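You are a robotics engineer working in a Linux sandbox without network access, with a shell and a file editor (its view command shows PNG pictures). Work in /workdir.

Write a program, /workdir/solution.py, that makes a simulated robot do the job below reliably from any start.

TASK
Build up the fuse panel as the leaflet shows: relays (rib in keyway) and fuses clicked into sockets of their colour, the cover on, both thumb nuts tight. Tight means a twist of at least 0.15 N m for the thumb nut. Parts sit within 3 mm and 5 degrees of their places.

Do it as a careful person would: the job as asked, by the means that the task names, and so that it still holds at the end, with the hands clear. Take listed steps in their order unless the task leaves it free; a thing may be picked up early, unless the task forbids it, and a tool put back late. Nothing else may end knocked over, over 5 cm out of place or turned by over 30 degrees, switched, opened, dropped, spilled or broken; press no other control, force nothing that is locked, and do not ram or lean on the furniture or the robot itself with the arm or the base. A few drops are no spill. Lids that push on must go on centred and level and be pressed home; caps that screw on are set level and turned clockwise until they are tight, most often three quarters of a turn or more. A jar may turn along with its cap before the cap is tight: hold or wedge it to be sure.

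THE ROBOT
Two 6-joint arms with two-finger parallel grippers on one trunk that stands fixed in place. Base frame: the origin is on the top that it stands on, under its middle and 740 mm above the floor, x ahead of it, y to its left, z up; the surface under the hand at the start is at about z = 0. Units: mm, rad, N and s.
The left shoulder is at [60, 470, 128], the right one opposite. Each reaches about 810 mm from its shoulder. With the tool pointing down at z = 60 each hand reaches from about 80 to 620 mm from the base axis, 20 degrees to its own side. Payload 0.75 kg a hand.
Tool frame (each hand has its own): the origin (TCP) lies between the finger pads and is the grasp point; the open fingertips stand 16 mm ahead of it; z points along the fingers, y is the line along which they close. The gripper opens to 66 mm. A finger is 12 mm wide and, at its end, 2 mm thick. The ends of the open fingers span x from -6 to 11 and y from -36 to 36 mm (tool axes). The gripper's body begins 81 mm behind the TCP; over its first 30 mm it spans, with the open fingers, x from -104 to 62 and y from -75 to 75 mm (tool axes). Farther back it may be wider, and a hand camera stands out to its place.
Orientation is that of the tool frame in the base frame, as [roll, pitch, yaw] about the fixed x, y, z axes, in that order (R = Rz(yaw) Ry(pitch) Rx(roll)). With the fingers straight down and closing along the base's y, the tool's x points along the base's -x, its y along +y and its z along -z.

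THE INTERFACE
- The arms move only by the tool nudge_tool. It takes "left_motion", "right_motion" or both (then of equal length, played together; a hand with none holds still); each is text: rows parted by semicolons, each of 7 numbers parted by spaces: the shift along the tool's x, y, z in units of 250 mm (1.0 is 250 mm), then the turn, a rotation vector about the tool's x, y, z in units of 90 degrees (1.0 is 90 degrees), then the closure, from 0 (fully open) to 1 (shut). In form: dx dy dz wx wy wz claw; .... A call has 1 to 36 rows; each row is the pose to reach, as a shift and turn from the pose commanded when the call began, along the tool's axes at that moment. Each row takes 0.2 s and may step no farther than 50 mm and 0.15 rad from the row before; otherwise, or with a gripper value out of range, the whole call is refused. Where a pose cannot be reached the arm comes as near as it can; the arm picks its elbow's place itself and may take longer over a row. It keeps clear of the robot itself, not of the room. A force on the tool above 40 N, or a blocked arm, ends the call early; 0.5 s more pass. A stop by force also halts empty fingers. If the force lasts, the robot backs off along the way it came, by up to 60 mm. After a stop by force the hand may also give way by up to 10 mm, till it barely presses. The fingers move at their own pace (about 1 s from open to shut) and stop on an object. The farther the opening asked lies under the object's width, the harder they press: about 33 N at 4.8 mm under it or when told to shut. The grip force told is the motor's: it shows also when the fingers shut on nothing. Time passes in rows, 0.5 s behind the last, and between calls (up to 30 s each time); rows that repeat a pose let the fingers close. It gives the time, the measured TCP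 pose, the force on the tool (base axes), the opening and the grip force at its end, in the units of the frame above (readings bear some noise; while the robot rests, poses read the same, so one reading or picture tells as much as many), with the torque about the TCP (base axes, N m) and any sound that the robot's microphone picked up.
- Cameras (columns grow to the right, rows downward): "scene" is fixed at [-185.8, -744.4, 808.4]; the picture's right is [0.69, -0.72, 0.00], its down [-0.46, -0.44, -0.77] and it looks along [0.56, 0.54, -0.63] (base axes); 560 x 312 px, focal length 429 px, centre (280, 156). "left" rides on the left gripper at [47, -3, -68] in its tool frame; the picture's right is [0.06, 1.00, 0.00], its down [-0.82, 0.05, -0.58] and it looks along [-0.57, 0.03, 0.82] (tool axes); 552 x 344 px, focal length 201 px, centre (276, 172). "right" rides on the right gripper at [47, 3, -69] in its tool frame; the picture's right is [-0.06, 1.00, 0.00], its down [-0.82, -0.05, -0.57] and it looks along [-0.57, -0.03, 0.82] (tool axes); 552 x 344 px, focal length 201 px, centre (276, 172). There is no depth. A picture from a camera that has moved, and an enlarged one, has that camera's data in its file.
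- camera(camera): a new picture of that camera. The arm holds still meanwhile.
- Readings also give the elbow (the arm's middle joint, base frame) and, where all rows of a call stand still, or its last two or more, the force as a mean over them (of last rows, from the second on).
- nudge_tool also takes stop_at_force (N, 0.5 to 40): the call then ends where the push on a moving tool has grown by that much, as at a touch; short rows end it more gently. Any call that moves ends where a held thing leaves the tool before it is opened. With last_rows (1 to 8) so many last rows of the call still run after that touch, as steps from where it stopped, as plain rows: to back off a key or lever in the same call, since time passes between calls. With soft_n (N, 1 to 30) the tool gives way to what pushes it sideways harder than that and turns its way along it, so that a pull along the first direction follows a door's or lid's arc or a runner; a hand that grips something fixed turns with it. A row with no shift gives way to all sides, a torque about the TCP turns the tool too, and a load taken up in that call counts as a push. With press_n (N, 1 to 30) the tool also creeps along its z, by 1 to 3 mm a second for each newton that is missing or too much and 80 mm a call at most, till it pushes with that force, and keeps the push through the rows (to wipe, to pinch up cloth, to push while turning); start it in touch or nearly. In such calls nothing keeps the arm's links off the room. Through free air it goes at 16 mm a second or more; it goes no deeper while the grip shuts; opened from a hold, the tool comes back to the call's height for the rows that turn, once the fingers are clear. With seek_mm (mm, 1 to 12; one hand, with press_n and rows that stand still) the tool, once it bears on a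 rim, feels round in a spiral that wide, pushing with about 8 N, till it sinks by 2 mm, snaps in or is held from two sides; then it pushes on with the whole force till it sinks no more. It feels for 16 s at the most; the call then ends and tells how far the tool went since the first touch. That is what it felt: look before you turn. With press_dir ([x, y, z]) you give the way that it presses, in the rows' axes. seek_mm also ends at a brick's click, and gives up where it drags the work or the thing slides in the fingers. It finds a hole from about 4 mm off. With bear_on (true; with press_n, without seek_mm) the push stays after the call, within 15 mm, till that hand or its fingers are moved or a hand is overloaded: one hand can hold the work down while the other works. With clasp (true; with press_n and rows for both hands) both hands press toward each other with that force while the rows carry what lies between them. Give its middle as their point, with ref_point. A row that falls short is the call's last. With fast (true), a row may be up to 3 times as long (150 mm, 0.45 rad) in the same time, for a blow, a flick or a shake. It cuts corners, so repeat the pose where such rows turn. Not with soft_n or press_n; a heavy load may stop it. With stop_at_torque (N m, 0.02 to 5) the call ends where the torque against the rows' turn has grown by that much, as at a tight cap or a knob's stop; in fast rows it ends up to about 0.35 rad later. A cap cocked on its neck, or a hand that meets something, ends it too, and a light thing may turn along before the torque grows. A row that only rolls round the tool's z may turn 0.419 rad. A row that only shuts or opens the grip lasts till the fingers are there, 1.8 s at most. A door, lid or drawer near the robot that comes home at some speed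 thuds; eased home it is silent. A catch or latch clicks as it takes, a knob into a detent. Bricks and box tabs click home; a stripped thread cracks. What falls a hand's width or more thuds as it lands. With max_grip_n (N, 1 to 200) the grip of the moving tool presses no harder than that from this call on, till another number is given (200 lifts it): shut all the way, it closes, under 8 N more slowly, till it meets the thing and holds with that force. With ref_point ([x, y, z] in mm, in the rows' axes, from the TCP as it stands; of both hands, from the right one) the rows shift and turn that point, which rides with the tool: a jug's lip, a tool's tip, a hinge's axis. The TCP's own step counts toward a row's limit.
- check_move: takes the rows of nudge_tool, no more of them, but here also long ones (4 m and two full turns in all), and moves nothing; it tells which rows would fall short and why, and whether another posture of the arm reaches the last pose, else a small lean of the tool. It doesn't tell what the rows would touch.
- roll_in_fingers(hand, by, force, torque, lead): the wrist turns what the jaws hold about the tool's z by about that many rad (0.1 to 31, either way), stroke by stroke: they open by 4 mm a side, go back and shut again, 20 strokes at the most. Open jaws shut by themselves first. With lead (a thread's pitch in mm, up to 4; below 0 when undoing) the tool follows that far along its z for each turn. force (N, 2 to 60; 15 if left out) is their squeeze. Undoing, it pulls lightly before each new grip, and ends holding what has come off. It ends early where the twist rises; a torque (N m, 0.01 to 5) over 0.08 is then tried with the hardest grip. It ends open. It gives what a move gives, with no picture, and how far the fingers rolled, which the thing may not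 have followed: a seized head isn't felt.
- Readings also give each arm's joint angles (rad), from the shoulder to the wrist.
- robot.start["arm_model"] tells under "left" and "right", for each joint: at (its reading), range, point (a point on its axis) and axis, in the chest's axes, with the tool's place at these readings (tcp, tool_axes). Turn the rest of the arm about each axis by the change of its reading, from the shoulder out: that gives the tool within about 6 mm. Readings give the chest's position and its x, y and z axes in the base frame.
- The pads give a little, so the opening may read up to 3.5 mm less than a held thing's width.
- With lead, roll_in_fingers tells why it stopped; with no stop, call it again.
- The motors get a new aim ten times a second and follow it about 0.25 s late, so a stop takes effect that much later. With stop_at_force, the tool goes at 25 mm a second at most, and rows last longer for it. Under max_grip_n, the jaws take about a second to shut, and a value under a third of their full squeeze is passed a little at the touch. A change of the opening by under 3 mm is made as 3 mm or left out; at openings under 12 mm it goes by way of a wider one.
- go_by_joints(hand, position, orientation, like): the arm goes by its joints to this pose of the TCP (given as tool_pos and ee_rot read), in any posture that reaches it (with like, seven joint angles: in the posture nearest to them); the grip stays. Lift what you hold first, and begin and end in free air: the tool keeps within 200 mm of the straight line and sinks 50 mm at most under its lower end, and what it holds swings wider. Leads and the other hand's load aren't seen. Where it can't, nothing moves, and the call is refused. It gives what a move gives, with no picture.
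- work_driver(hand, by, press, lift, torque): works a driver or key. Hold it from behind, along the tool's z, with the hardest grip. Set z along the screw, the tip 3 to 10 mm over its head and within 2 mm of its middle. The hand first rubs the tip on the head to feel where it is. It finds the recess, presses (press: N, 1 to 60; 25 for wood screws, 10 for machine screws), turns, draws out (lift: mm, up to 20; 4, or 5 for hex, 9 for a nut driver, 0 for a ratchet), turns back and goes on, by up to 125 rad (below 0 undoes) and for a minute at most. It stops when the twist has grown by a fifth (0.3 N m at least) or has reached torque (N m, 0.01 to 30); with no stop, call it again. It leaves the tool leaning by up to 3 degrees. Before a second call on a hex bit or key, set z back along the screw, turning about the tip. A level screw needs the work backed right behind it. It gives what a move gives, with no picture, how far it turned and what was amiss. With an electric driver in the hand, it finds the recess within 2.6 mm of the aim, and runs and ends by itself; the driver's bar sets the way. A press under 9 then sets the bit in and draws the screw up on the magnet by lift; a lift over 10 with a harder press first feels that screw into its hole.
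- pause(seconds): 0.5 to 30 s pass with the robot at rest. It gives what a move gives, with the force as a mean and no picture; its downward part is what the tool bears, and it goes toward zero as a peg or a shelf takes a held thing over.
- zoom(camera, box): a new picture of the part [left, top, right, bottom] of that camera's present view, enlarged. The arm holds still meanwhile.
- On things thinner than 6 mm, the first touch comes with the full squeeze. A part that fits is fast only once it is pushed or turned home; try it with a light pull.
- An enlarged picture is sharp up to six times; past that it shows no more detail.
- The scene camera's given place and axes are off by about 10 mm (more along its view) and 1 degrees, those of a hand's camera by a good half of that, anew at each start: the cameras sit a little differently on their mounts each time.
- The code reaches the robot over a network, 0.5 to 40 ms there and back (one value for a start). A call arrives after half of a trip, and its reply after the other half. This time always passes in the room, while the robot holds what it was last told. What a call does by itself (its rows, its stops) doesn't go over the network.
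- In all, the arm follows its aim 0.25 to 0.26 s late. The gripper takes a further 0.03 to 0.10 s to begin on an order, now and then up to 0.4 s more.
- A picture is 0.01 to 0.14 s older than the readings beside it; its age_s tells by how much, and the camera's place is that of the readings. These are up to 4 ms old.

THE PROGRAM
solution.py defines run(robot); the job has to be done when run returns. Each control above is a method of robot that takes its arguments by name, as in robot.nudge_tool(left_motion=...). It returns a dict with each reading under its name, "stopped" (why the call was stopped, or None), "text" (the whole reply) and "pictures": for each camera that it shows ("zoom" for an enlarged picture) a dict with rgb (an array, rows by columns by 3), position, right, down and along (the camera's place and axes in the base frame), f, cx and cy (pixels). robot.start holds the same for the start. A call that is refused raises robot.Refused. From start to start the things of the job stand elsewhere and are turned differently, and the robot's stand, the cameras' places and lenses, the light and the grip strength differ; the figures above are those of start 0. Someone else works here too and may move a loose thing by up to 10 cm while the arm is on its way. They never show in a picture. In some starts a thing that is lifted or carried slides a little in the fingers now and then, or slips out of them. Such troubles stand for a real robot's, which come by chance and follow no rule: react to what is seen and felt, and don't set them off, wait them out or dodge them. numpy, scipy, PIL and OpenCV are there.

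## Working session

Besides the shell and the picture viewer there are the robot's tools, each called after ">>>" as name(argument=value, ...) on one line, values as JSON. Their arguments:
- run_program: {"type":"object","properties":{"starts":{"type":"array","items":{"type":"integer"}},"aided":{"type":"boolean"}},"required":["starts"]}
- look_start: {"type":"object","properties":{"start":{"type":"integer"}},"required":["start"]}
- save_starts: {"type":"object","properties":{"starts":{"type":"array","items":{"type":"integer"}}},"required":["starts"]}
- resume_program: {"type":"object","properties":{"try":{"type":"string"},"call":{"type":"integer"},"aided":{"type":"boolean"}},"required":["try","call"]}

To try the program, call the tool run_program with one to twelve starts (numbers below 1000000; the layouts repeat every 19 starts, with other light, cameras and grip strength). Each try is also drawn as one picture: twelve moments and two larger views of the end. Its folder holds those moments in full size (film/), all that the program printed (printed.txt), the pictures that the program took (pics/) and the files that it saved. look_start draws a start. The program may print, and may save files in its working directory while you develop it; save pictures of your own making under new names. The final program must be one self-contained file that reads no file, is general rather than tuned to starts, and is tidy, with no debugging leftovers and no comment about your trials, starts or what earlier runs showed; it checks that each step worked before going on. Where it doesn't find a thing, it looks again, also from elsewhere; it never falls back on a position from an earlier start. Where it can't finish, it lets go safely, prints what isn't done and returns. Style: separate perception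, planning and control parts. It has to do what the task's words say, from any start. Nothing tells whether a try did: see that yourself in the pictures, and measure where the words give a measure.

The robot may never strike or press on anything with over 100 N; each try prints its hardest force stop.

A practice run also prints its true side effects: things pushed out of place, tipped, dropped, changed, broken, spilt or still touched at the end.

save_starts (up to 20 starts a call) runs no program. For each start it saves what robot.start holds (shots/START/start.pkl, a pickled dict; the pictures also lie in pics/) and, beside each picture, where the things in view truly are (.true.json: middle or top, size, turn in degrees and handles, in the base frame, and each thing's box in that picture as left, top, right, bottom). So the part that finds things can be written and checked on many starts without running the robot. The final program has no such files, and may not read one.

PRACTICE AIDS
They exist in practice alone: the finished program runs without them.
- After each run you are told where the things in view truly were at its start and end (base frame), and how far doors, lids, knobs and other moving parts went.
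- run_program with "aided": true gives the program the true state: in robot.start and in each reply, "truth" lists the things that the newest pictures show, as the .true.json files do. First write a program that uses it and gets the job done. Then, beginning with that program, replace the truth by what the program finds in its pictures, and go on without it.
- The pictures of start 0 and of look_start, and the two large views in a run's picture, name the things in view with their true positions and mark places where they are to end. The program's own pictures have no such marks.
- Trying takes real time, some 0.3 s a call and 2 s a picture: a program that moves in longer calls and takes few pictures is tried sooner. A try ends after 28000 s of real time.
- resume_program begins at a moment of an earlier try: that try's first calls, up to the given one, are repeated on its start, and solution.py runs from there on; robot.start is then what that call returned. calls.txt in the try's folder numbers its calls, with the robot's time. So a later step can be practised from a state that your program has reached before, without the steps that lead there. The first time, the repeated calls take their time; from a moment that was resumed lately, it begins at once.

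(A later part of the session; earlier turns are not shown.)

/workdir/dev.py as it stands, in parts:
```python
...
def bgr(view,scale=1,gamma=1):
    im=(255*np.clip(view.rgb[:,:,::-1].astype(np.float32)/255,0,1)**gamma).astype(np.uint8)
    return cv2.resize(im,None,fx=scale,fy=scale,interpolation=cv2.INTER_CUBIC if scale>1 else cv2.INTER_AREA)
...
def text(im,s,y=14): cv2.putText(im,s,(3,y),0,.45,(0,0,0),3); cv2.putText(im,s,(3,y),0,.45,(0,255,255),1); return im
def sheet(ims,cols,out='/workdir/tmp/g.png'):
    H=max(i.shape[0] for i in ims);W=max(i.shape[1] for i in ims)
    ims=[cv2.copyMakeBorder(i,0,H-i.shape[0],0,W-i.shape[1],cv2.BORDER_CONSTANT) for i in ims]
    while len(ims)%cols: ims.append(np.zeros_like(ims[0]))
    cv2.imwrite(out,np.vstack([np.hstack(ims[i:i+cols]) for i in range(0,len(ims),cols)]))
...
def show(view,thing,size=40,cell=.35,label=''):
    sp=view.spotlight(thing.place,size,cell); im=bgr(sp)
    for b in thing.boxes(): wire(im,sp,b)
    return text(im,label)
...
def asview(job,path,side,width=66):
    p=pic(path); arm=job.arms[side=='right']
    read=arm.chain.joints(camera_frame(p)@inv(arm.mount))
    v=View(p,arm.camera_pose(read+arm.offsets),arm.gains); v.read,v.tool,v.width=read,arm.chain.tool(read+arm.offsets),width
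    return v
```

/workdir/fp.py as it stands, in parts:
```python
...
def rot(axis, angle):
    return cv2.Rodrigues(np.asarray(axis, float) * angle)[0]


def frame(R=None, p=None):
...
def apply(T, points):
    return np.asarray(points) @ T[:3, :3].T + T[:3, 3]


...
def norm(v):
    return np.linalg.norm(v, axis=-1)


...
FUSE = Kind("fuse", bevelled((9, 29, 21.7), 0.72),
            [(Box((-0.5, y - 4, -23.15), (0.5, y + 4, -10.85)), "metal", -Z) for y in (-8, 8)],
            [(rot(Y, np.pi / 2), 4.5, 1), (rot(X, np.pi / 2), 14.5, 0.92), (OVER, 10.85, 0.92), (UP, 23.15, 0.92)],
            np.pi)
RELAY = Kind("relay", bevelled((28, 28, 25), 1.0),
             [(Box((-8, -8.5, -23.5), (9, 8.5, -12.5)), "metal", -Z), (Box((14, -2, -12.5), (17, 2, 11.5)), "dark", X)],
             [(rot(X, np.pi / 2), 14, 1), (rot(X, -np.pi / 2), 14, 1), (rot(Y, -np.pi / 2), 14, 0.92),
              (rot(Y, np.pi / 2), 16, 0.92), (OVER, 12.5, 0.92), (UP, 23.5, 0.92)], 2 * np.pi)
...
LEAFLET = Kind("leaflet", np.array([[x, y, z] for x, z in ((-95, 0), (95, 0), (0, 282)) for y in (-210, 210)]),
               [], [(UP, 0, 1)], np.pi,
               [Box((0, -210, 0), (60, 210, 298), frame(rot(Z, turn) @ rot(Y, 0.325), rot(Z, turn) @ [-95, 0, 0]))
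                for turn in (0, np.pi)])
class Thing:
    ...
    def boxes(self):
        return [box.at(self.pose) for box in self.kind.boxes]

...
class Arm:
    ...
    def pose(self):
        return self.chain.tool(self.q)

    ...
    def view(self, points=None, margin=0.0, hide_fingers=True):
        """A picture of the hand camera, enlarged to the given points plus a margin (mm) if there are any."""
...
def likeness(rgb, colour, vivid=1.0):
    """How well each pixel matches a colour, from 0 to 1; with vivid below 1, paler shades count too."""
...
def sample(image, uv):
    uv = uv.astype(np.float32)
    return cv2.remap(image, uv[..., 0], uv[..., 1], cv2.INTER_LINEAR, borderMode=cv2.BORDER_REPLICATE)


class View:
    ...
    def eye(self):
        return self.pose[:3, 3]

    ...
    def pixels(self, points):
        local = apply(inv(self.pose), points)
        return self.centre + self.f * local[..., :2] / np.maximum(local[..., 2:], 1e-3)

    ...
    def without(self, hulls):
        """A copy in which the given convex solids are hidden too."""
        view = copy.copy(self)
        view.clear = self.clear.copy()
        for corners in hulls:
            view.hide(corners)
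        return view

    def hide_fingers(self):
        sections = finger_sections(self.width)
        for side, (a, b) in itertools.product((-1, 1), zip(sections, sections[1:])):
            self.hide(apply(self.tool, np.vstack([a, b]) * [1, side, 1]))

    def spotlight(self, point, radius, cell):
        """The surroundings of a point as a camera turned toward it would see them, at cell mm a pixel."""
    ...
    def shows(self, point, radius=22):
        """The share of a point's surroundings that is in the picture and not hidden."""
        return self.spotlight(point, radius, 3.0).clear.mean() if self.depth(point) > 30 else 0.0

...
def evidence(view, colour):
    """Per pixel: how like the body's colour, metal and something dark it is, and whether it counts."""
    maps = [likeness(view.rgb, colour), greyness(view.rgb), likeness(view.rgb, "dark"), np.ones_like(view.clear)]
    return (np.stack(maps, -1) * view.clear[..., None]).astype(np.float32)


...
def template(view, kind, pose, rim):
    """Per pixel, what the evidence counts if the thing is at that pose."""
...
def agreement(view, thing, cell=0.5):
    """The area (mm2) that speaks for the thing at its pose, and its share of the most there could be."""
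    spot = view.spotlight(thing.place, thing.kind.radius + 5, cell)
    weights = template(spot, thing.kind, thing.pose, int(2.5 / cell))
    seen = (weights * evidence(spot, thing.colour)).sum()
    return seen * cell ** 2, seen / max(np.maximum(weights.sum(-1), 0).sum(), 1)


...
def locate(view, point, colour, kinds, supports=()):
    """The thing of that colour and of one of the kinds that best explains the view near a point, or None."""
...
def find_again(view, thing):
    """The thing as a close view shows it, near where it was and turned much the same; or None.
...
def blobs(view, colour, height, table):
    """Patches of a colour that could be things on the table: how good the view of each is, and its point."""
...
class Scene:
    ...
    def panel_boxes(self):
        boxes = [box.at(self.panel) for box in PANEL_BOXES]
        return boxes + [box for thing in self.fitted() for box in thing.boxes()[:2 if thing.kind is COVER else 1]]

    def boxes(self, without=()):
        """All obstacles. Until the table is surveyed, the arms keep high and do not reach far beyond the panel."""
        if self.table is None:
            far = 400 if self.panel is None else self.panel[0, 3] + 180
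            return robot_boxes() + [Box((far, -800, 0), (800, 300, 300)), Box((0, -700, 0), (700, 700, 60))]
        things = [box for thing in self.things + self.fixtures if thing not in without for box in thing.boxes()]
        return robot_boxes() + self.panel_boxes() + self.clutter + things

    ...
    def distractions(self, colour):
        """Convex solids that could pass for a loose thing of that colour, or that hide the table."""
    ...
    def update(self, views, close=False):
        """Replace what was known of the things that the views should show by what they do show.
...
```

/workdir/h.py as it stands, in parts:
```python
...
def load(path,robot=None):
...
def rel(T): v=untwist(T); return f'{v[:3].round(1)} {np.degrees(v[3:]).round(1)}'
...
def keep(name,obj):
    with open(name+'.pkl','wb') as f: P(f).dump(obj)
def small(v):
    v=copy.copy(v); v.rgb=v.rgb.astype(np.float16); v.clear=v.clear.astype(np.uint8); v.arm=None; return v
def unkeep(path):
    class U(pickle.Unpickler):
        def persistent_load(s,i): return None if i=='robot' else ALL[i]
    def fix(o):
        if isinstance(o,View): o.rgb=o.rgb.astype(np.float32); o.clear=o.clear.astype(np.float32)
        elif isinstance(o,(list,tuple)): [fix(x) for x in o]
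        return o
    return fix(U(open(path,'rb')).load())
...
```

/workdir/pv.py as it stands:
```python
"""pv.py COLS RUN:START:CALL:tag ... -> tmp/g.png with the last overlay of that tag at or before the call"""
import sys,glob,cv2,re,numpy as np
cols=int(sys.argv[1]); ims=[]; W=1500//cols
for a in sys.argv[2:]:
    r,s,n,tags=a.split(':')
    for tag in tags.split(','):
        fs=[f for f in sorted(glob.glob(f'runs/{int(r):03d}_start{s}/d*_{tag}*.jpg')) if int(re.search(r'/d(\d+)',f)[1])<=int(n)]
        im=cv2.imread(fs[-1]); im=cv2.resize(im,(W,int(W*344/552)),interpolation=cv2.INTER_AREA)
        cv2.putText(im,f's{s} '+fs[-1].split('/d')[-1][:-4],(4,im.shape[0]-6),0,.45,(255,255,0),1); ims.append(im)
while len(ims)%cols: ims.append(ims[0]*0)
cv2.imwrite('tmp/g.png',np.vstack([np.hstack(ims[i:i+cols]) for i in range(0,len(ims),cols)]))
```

View /workdir/tmp/g.png

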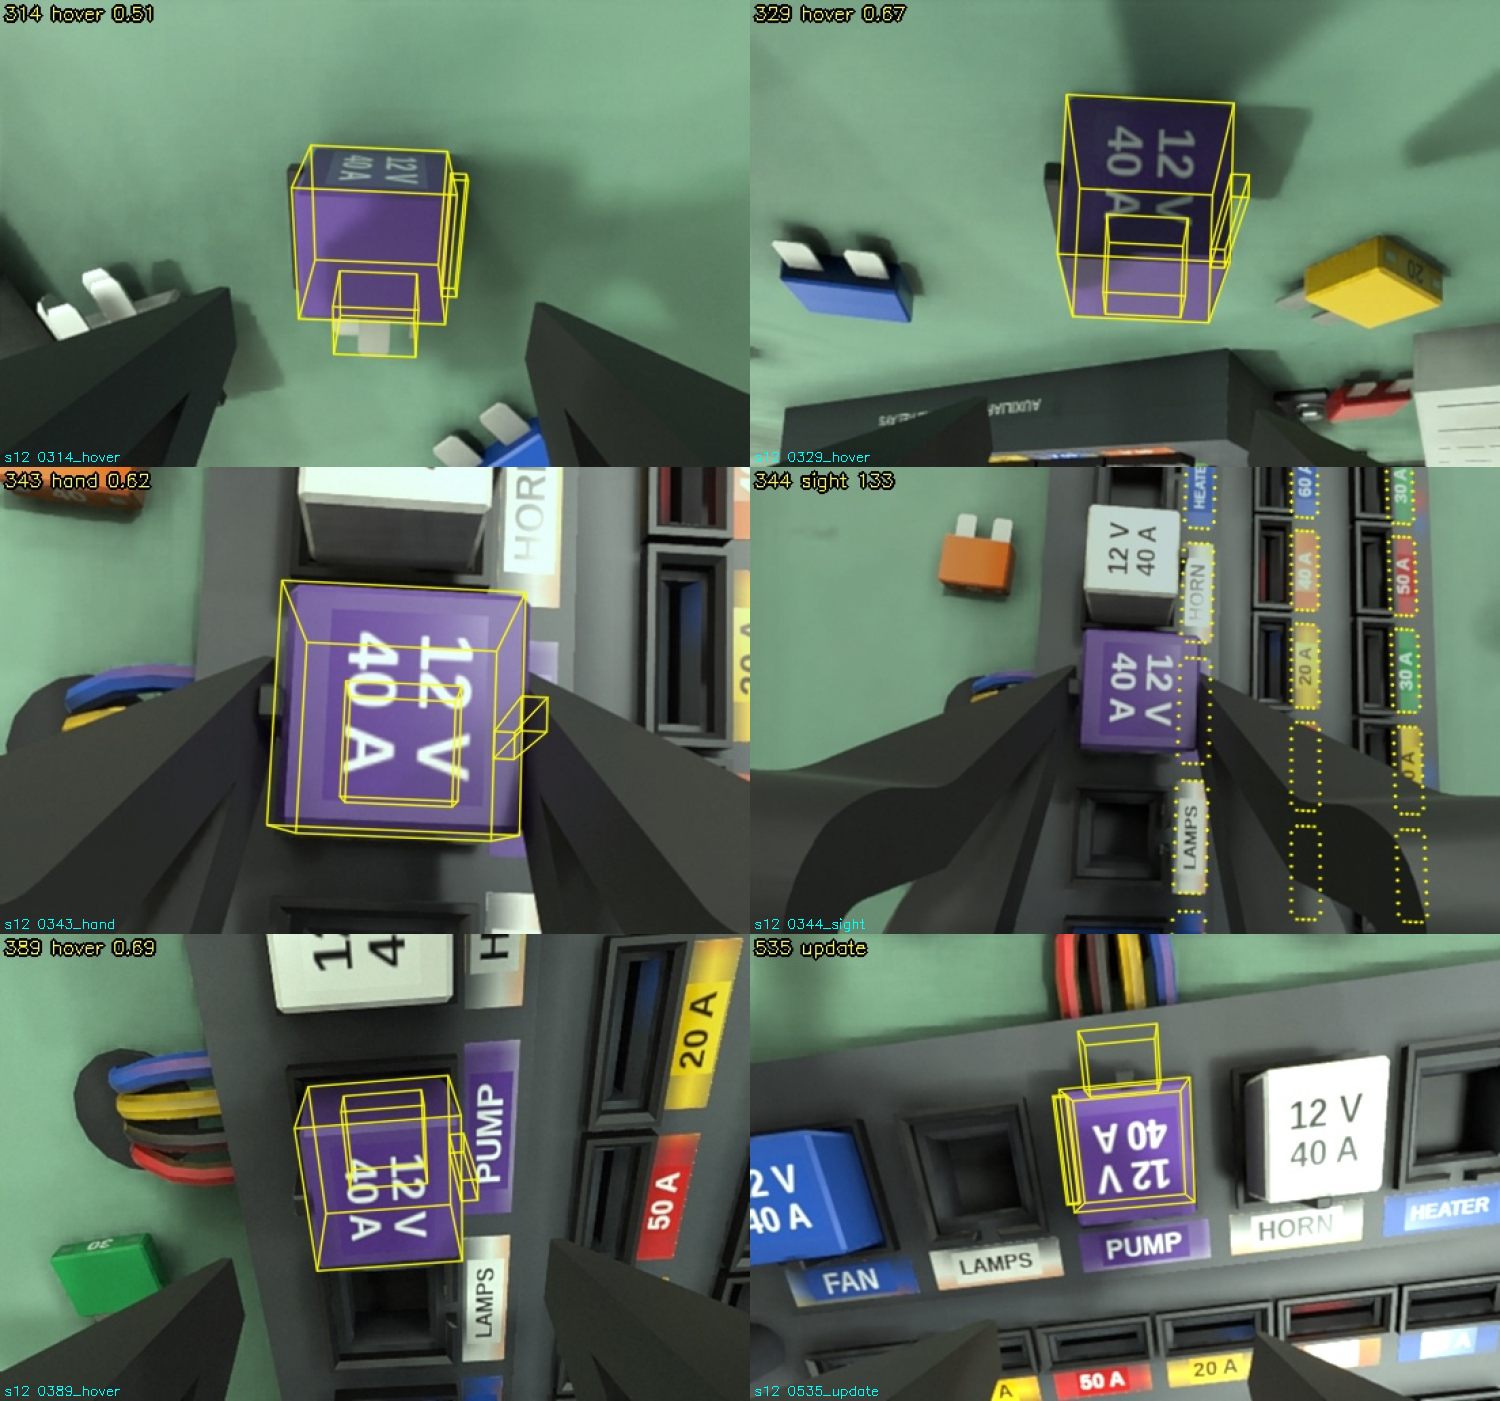

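```bash
cd /workdir; sed -n 68,74p runs/033_start12/log.txt | cut -c1-200; ls runs/033_start12/upd*.pkl | head -8; ls runs/*/upd*.pkl | wc -l;  ls runs/*/hov*.pkl | wc -l; du -sh runs; python3 pv.py 2 33:12:310:update 33:12:893:update
```

```text
302    press 28 z 77.6 moved [ 0.7  0.9 -3.2] F [ 4.9  6.9 23.2] w 0.0
303    press 0 z 74.4 moved [ 0.3 -0.4  0.1] F [0.5 0.2 1. ] w 0.0
303   click True right lean 0.0 off [ 1.   0.5 -6.9]
304 == advance sim 409 wall 412
310   update 1.9s ['pur 0.79 [327 433  14]', 'whr 0.70 [341 368  14]', 'blf 0.52 [409 445   5]'] missing []
310 == advance sim 417 wall 420
310  take purple relay [327. 433.  14.] left cost 0.8 open 45 tilt 0 -> [ 90. 100.  14.]
runs/033_start12/upd0170.pkl
runs/033_start12/upd0238.pkl
runs/033_start12/upd0310.pkl
runs/033_start12/upd0535.pkl
runs/033_start12/upd0549.pkl
runs/033_start12/upd0566.pkl
runs/033_start12/upd0591.pkl
runs/033_start12/upd0609.pkl
590
747
13G	runs
```

View /workdir/tmp/g.png

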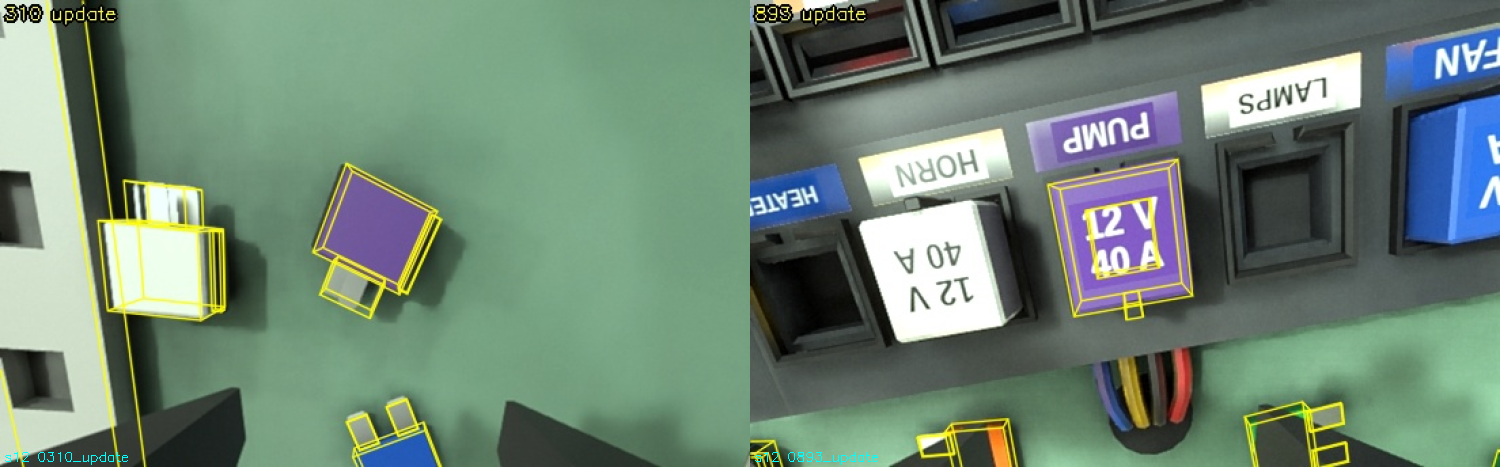

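```bash
cd /workdir; export OMP_NUM_THREADS=1 OPENBLAS_NUM_THREADS=1; cat > t17.py <<'E'
from h import *
ims=[]
def maps(view,t,tag):
    sp=view.spotlight(t.place,30,0.2); e=evidence(sp,t.colour)
    g=lambda a: cv2.cvtColor(np.uint8(255*np.clip(a,0,1)),cv2.COLOR_GRAY2BGR)
    ims.extend([text(bgr(sp),tag),g(e[...,0]),g(e[...,1]),g(e[...,2]),g(likeness(sp.rgb,'table'))])
    print(tag,[round(agreement(view,Thing(t.kind,t.colour,t.pose@frame(rot(Z,k*np.pi/2))))[0]) for k in range(4)])
views,sc,close=unkeep('runs/033_start12/upd0310.pkl'); sc.update(views,close)
for t in sc.things:
    if t.kind is RELAY and views[0].shows(t.place)>.5: maps(views[0],t,str(t))
for n in (314,329):
    v,t=unkeep(f'runs/033_start12/hov{n:04d}.pkl'); maps(v,find_again(v,t),str(n))
sheet(ims,5)
E
python3 t17.py
```

```text
purple relay [465, 462, 462, 313]
white relay [554, 240, 415, 416]
314 [337, 355, 356, 200]
329 [437, 451, 472, 382]
```

View /workdir/tmp/g.png

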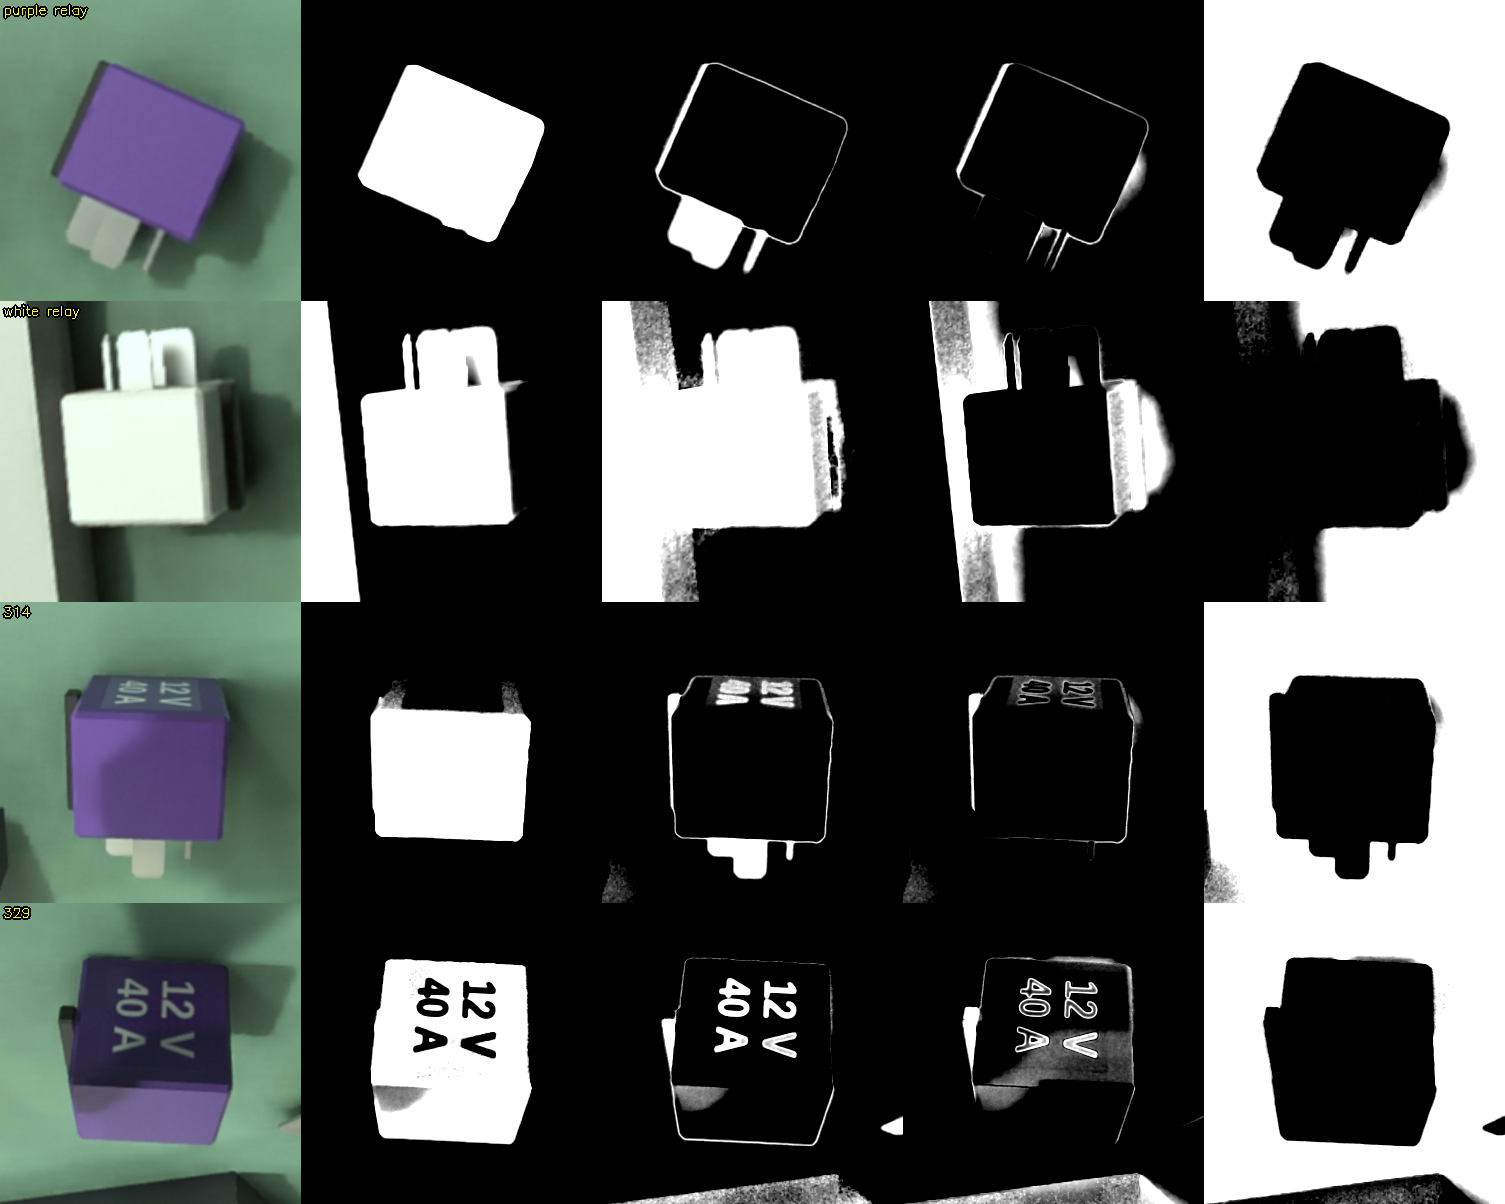

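```bash
cd /workdir; export OMP_NUM_THREADS=1 OPENBLAS_NUM_THREADS=1; cat > t17.py <<'E'
from h import *
ims=[]
def maps(view,t,tag):
    sp=view.spotlight(t.place,30,0.2); e=evidence(sp,t.colour)
    for k in range(4):
        w=template(sp,t.kind,t.pose@frame(rot(Z,k*np.pi/2)),12)
        rib=w[...,2]>1; im=bgr(sp)
        cv2.drawContours(im,cv2.findContours(np.uint8(rib),cv2.RETR_LIST,cv2.CHAIN_APPROX_NONE)[0],-1,(0,255,255),1)
        cv2.drawContours(im,cv2.findContours(np.uint8(w[...,0]>.9),cv2.RETR_LIST,cv2.CHAIN_APPROX_NONE)[0],-1,(0,0,255),1)
        ims.append(text(im,f'{tag} {k} a {rib.sum()*.04:.0f} dark {(e[...,2]*rib).sum()*.04:.0f} s {(w*e).sum()*.04:.0f}'))
views,sc,close=unkeep('runs/033_start12/upd0310.pkl'); sc.update(views,close)
for t in sc.things:
    if t.kind is RELAY and views[0].shows(t.place)>.5: maps(views[0],t,t.colour[:2])
for n in (314,329):
    v,t=unkeep(f'runs/033_start12/hov{n:04d}.pkl'); maps(v,find_again(v,t),str(n))
sheet(ims,4)
E
python3 t17.py
```

```text
(no output)
```

View /workdir/tmp/g.png

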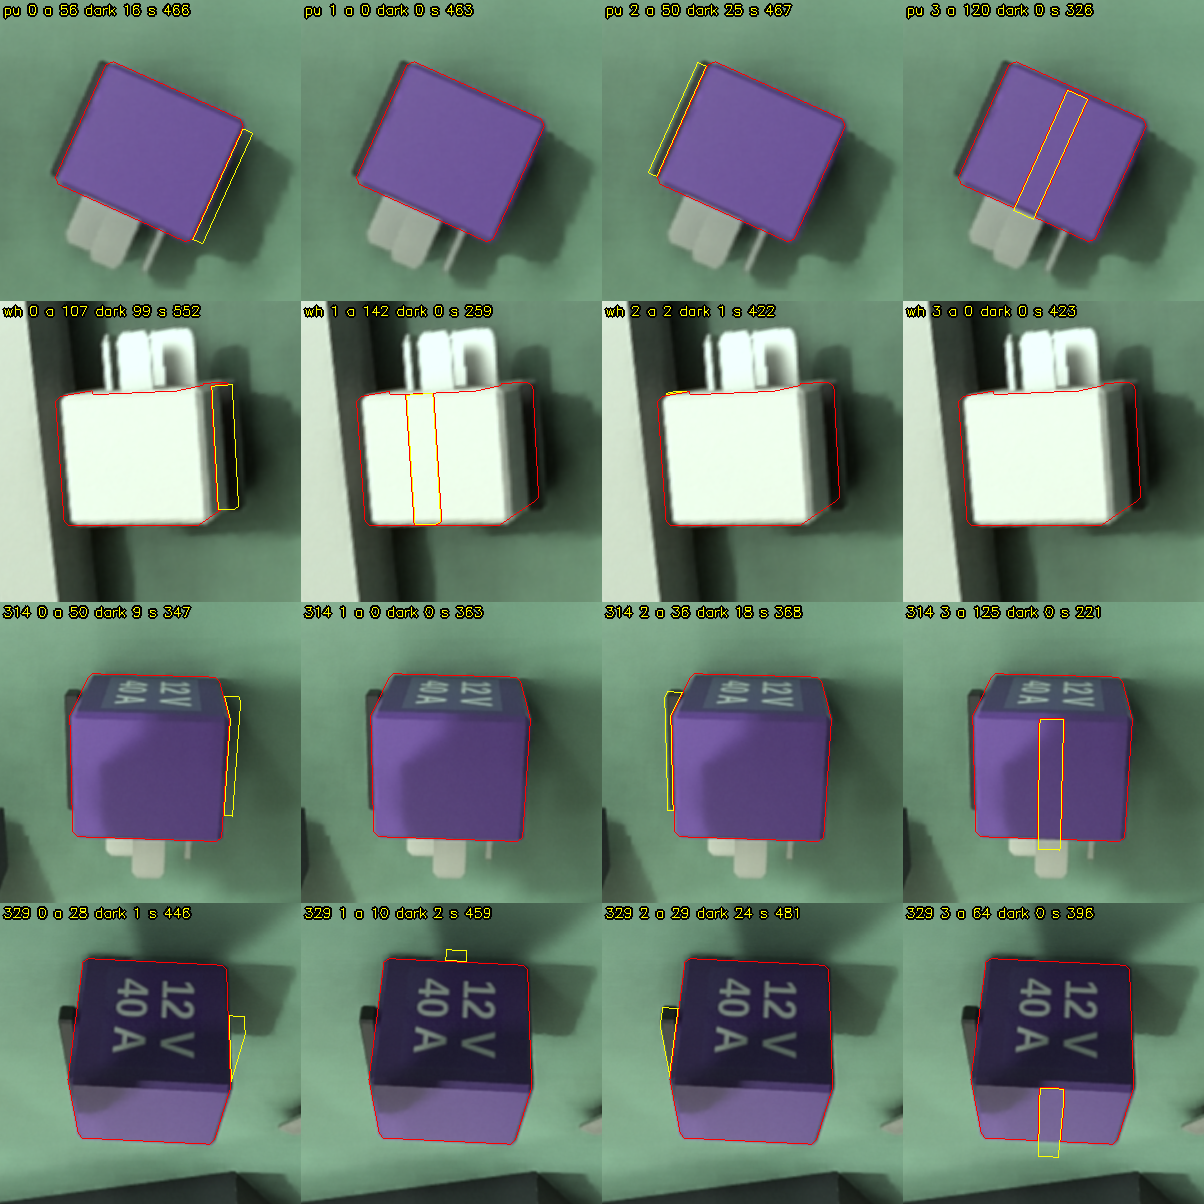

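```bash
cd /workdir; export OMP_NUM_THREADS=1 OPENBLAS_NUM_THREADS=1; cat > t18.py <<'E'
from h import *
out=[]
for f in sorted(glob.glob('runs/03[03]_start*/hov*.pkl')):
    try: v,t=unkeep(f)
    except Exception as e: continue
    if t.kind is not RELAY: continue
    a=find_again(v,t)
    t=a or t
    sp=v.spotlight(t.place,36,0.2)
    out.append((f,small(sp),t,a is not None))
print(len(out)); keep('tmp/relay_hovers',out)
E
python3 t18.py; cat > t19.py <<'E'
from h import *
D=unkeep('tmp/relay_hovers.pkl'); ims=[]; acc=[]
g=np.arange(-13,13.01,.25)
P=np.stack(np.broadcast_arrays(g[:,None],g[None,:],12.5),-1)
for f,v,t,ok in D:
    top=apply(t.pose,[0,0,12.5]); c=(v.eye-top)@t.pose[:3,2]/norm(v.eye-top)
    if c<.25: continue
    im=sample(v.rgb,v.pixels(apply(t.pose,P)))
    ims.append(text(np.uint8(np.clip(im[:,:,::-1],0,255)).copy(),f'{c:.2f}',10))
    if ok and t.colour=='blue' and c>.6: acc.append(im[...,0]/im[...,0].mean())
m=np.mean(acc,0); ims=[cv2.cvtColor(np.uint8(255*m/m.max()),cv2.COLOR_GRAY2BGR)]+ims
print(len(ims)); sheet(ims[:140],14)
E
python3 t19.py
```

```text
235
122
```

View /workdir/tmp/g.png

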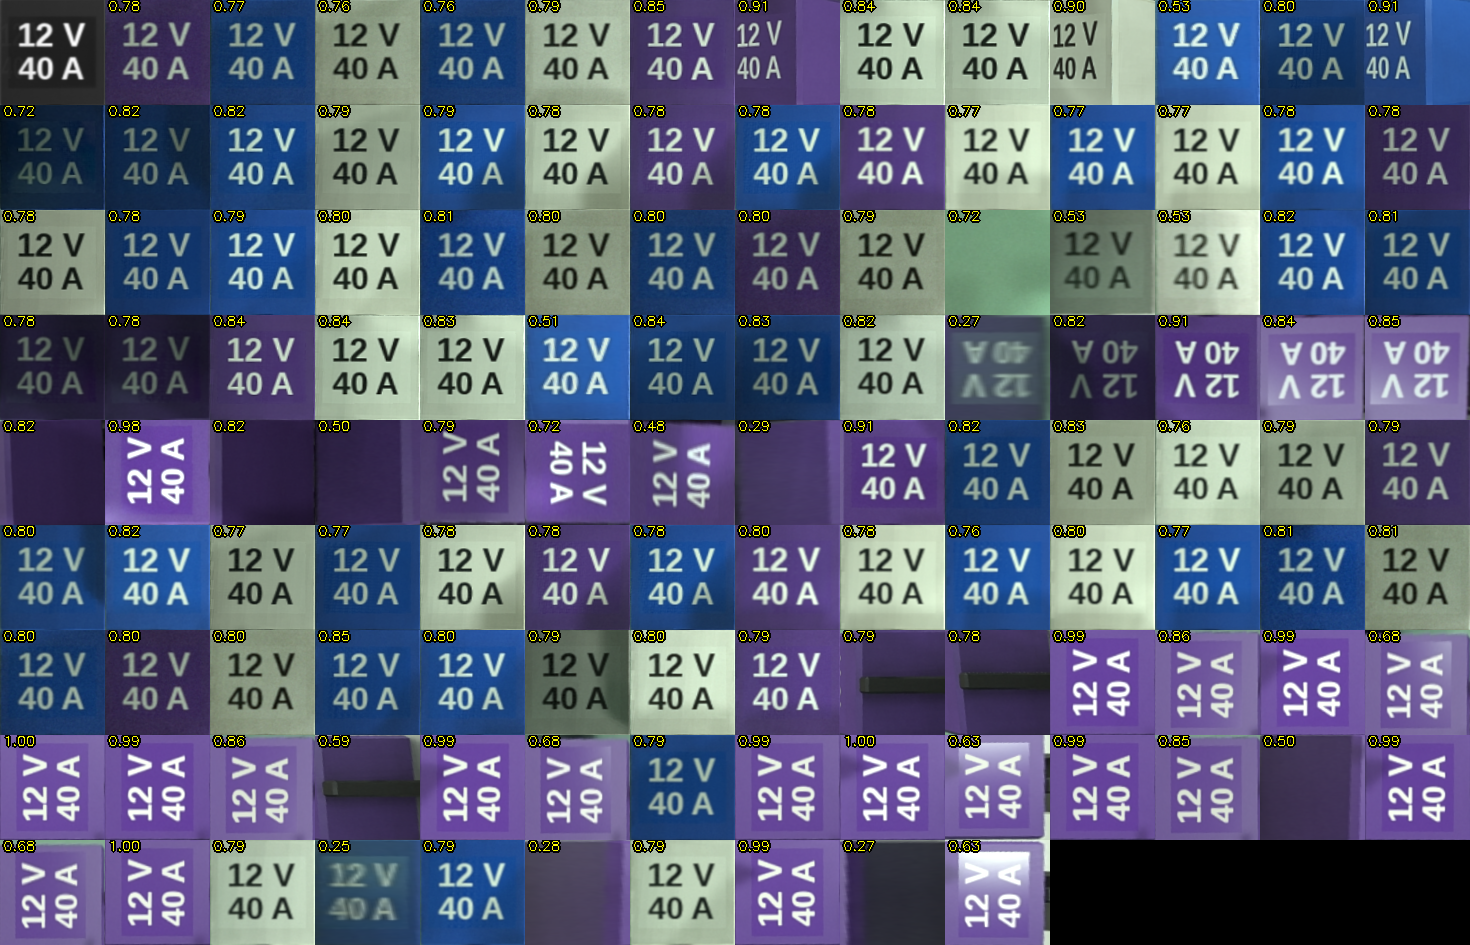

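```bash
cd /workdir; export OMP_NUM_THREADS=1 OPENBLAS_NUM_THREADS=1; cat > t19.py <<'E'
from h import *
D=unkeep('tmp/relay_hovers.pkl'); ims=[]; acc=[]
g=np.arange(-13,13.01,.5)
P=np.stack(np.broadcast_arrays(g[:,None],g[None,:],12.5),-1)
F=[]
for f,v,t,ok in D:
    top=apply(t.pose,[0,0,12.5]); c=(v.eye-top)@t.pose[:3,2]/norm(v.eye-top)
    if c<.25: continue
    im=sample(cv2.blur(v.rgb,(3,3)),v.pixels(apply(t.pose,P)))
    F.append((f,im,t,c))
    if ok and t.colour=='blue' and c>.6: acc.append(im[...,0]/im[...,0].mean())
m=np.mean(acc,0); m=(m-m.min())/np.ptp(m)
gg=np.arange(-9,9.01,1.0)
mm=cv2.resize(m[7:45,7:45],(19,19),interpolation=cv2.INTER_AREA)
for r in mm: print(''.join(' .:+#'[int(min(v*5.5,4))] for v in r))
def make(font,th,w,hh,gap):
    im=np.zeros((400,400),np.uint8); rows=[]
    for s in ('12 V','40 A'):
        a=cv2.putText(np.zeros((200,500),np.uint8),s,(30,150),font,4,255,th); x,y,W,H=cv2.boundingRect(a)
        rows.append(np.pad(cv2.resize(a[y:y+H,x:x+W],(w,hh),interpolation=cv2.INTER_AREA),((gap,gap),(2,2))))
    return np.float32(np.vstack(rows))
best=[]
for font in (0,2):
  for th in (10,14,18):
    for w in (32,33,34):
      for hh,gap in ((11,3),(12,2),(12,3),(13,2)):
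        T=cv2.GaussianBlur(make(font,th,w,hh,gap),(0,0),1.0); M=cv2.GaussianBlur(np.float32(m),(0,0),1.0)
        s=[cv2.matchTemplate(M,np.ascontiguousarray(np.rot90(T,k)),cv2.TM_CCOEFF_NORMED).max() for k in range(4)]
        best.append((round(s[0],2),font,th,w,hh,gap,np.round(s,2)))
for b in sorted(best,key=lambda b:-b[0])[:6]: print(b)
keep('tmp/faces',F)
E
python3 t19.py; python3 -c "import cv2;print(cv2.__version__)"
```

```text
                   
                   
  .:  .::   .:  .: 
 :+#  #:#:  .#. ++ 
  .#  . ++   #: #. 
  .#   +#.   :+:#  
  .#  +#.     ##:  
 .+#+:#++:    +#   
  ... ....     .   
                   
                   
   +# :##.    #+   
  :+# #.:+   :+#   
 .+.#.#..#   #.+:  
 +++#:#.:#  .####  
 ..:#.+++:  ++  #. 
    :  :.   :.  .. 
                   
                   
(0.91, 0, 18, 32, 11, 3, array([0.91, 0.36, 0.46, 0.37], dtype=float32))
(0.91, 0, 18, 32, 12, 2, array([0.91, 0.34, 0.42, 0.38], dtype=float32))
(0.9, 0, 18, 32, 13, 2, array([0.9 , 0.34, 0.42, 0.36], dtype=float32))
(0.9, 2, 18, 32, 12, 2, array([0.9 , 0.36, 0.44, 0.4 ], dtype=float32))
(0.89, 0, 14, 32, 11, 3, array([0.89, 0.34, 0.44, 0.35], dtype=float32))
(0.88, 0, 14, 32, 12, 2, array([0.88, 0.31, 0.39, 0.34], dtype=float32))
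4.12.0
```

```bash
cd /workdir; export OMP_NUM_THREADS=1 OPENBLAS_NUM_THREADS=1; cat > t20.py <<'E'
from h import *
job,n=load('runs/033_start15/'+sorted(f for f in os.listdir('runs/033_start15') if f.startswith('state'))[1])
sc=job.scene; ims=[]
p=np.array([253,141,30.])
sup=[r.boxes()[0] for r in sc.fixtures if r.kind is not LEAFLET]+sc.panel_boxes()[:1]
print([ (r.kind.size,rel(r.pose)) for r in sc.fixtures])
fs=sorted(glob.glob('runs/033_start15/pics/*_zoom.png'),key=lambda f:int(f.split('/')[-1].split('_')[0]))
for f in fs:
    n=int(f.split('/')[-1].split('_')[0])
    if not 100<n<165 and n not in (446,447): continue
    d=json.load(open(f[:-4]+'.json'))
    v=asview(job,f,'left' if d['position'][1]>-20 else 'right'); v.hide_fingers()
    if v.shows(p)<.7: continue
    c=v.without(sc.distractions('green'))
    b=[(round(q,2),pt.round()) for q,pt in blobs(c,'green',8.5,sc.table) if norm(pt-p)<60]
    t=locate(c,p,'green',[FUSE],sup)
    print(n,v.eye.round(),b,t.score.round(2),rel(t.pose))
    ims+=[show(v,t,40,.3,f'{n} {t.score:.2f}')]; sp=c.spotlight(t.place,40,.3); ims.append(cv2.cvtColor(np.uint8(255*likeness(sp.rgb,'green')*sp.clear),cv2.COLOR_GRAY2BGR))
sheet(ims,4)
E
python3 t20.py
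```

```text
[(array([190, 420, 282]), '[599.9 -52.8   0. ] [-0.   0.  -0.7]'), (array([168., 120.,  21.]), '[289.2 209.1  10.5] [-0.  -0.   0.8]'), (array([260.,  48.,  21.]), '[321.1 329.9  10.5] [-0. -0.  1.]')]
125 [337.  57. 367.] [] 0.11 [246.5 146.6  23.1] [ 0.1 -0.1 -0.9]
148 [326. 275. 367.] [] -0.44 [243.5 136.4  10.9] [-180.    -1.     0.1]
```

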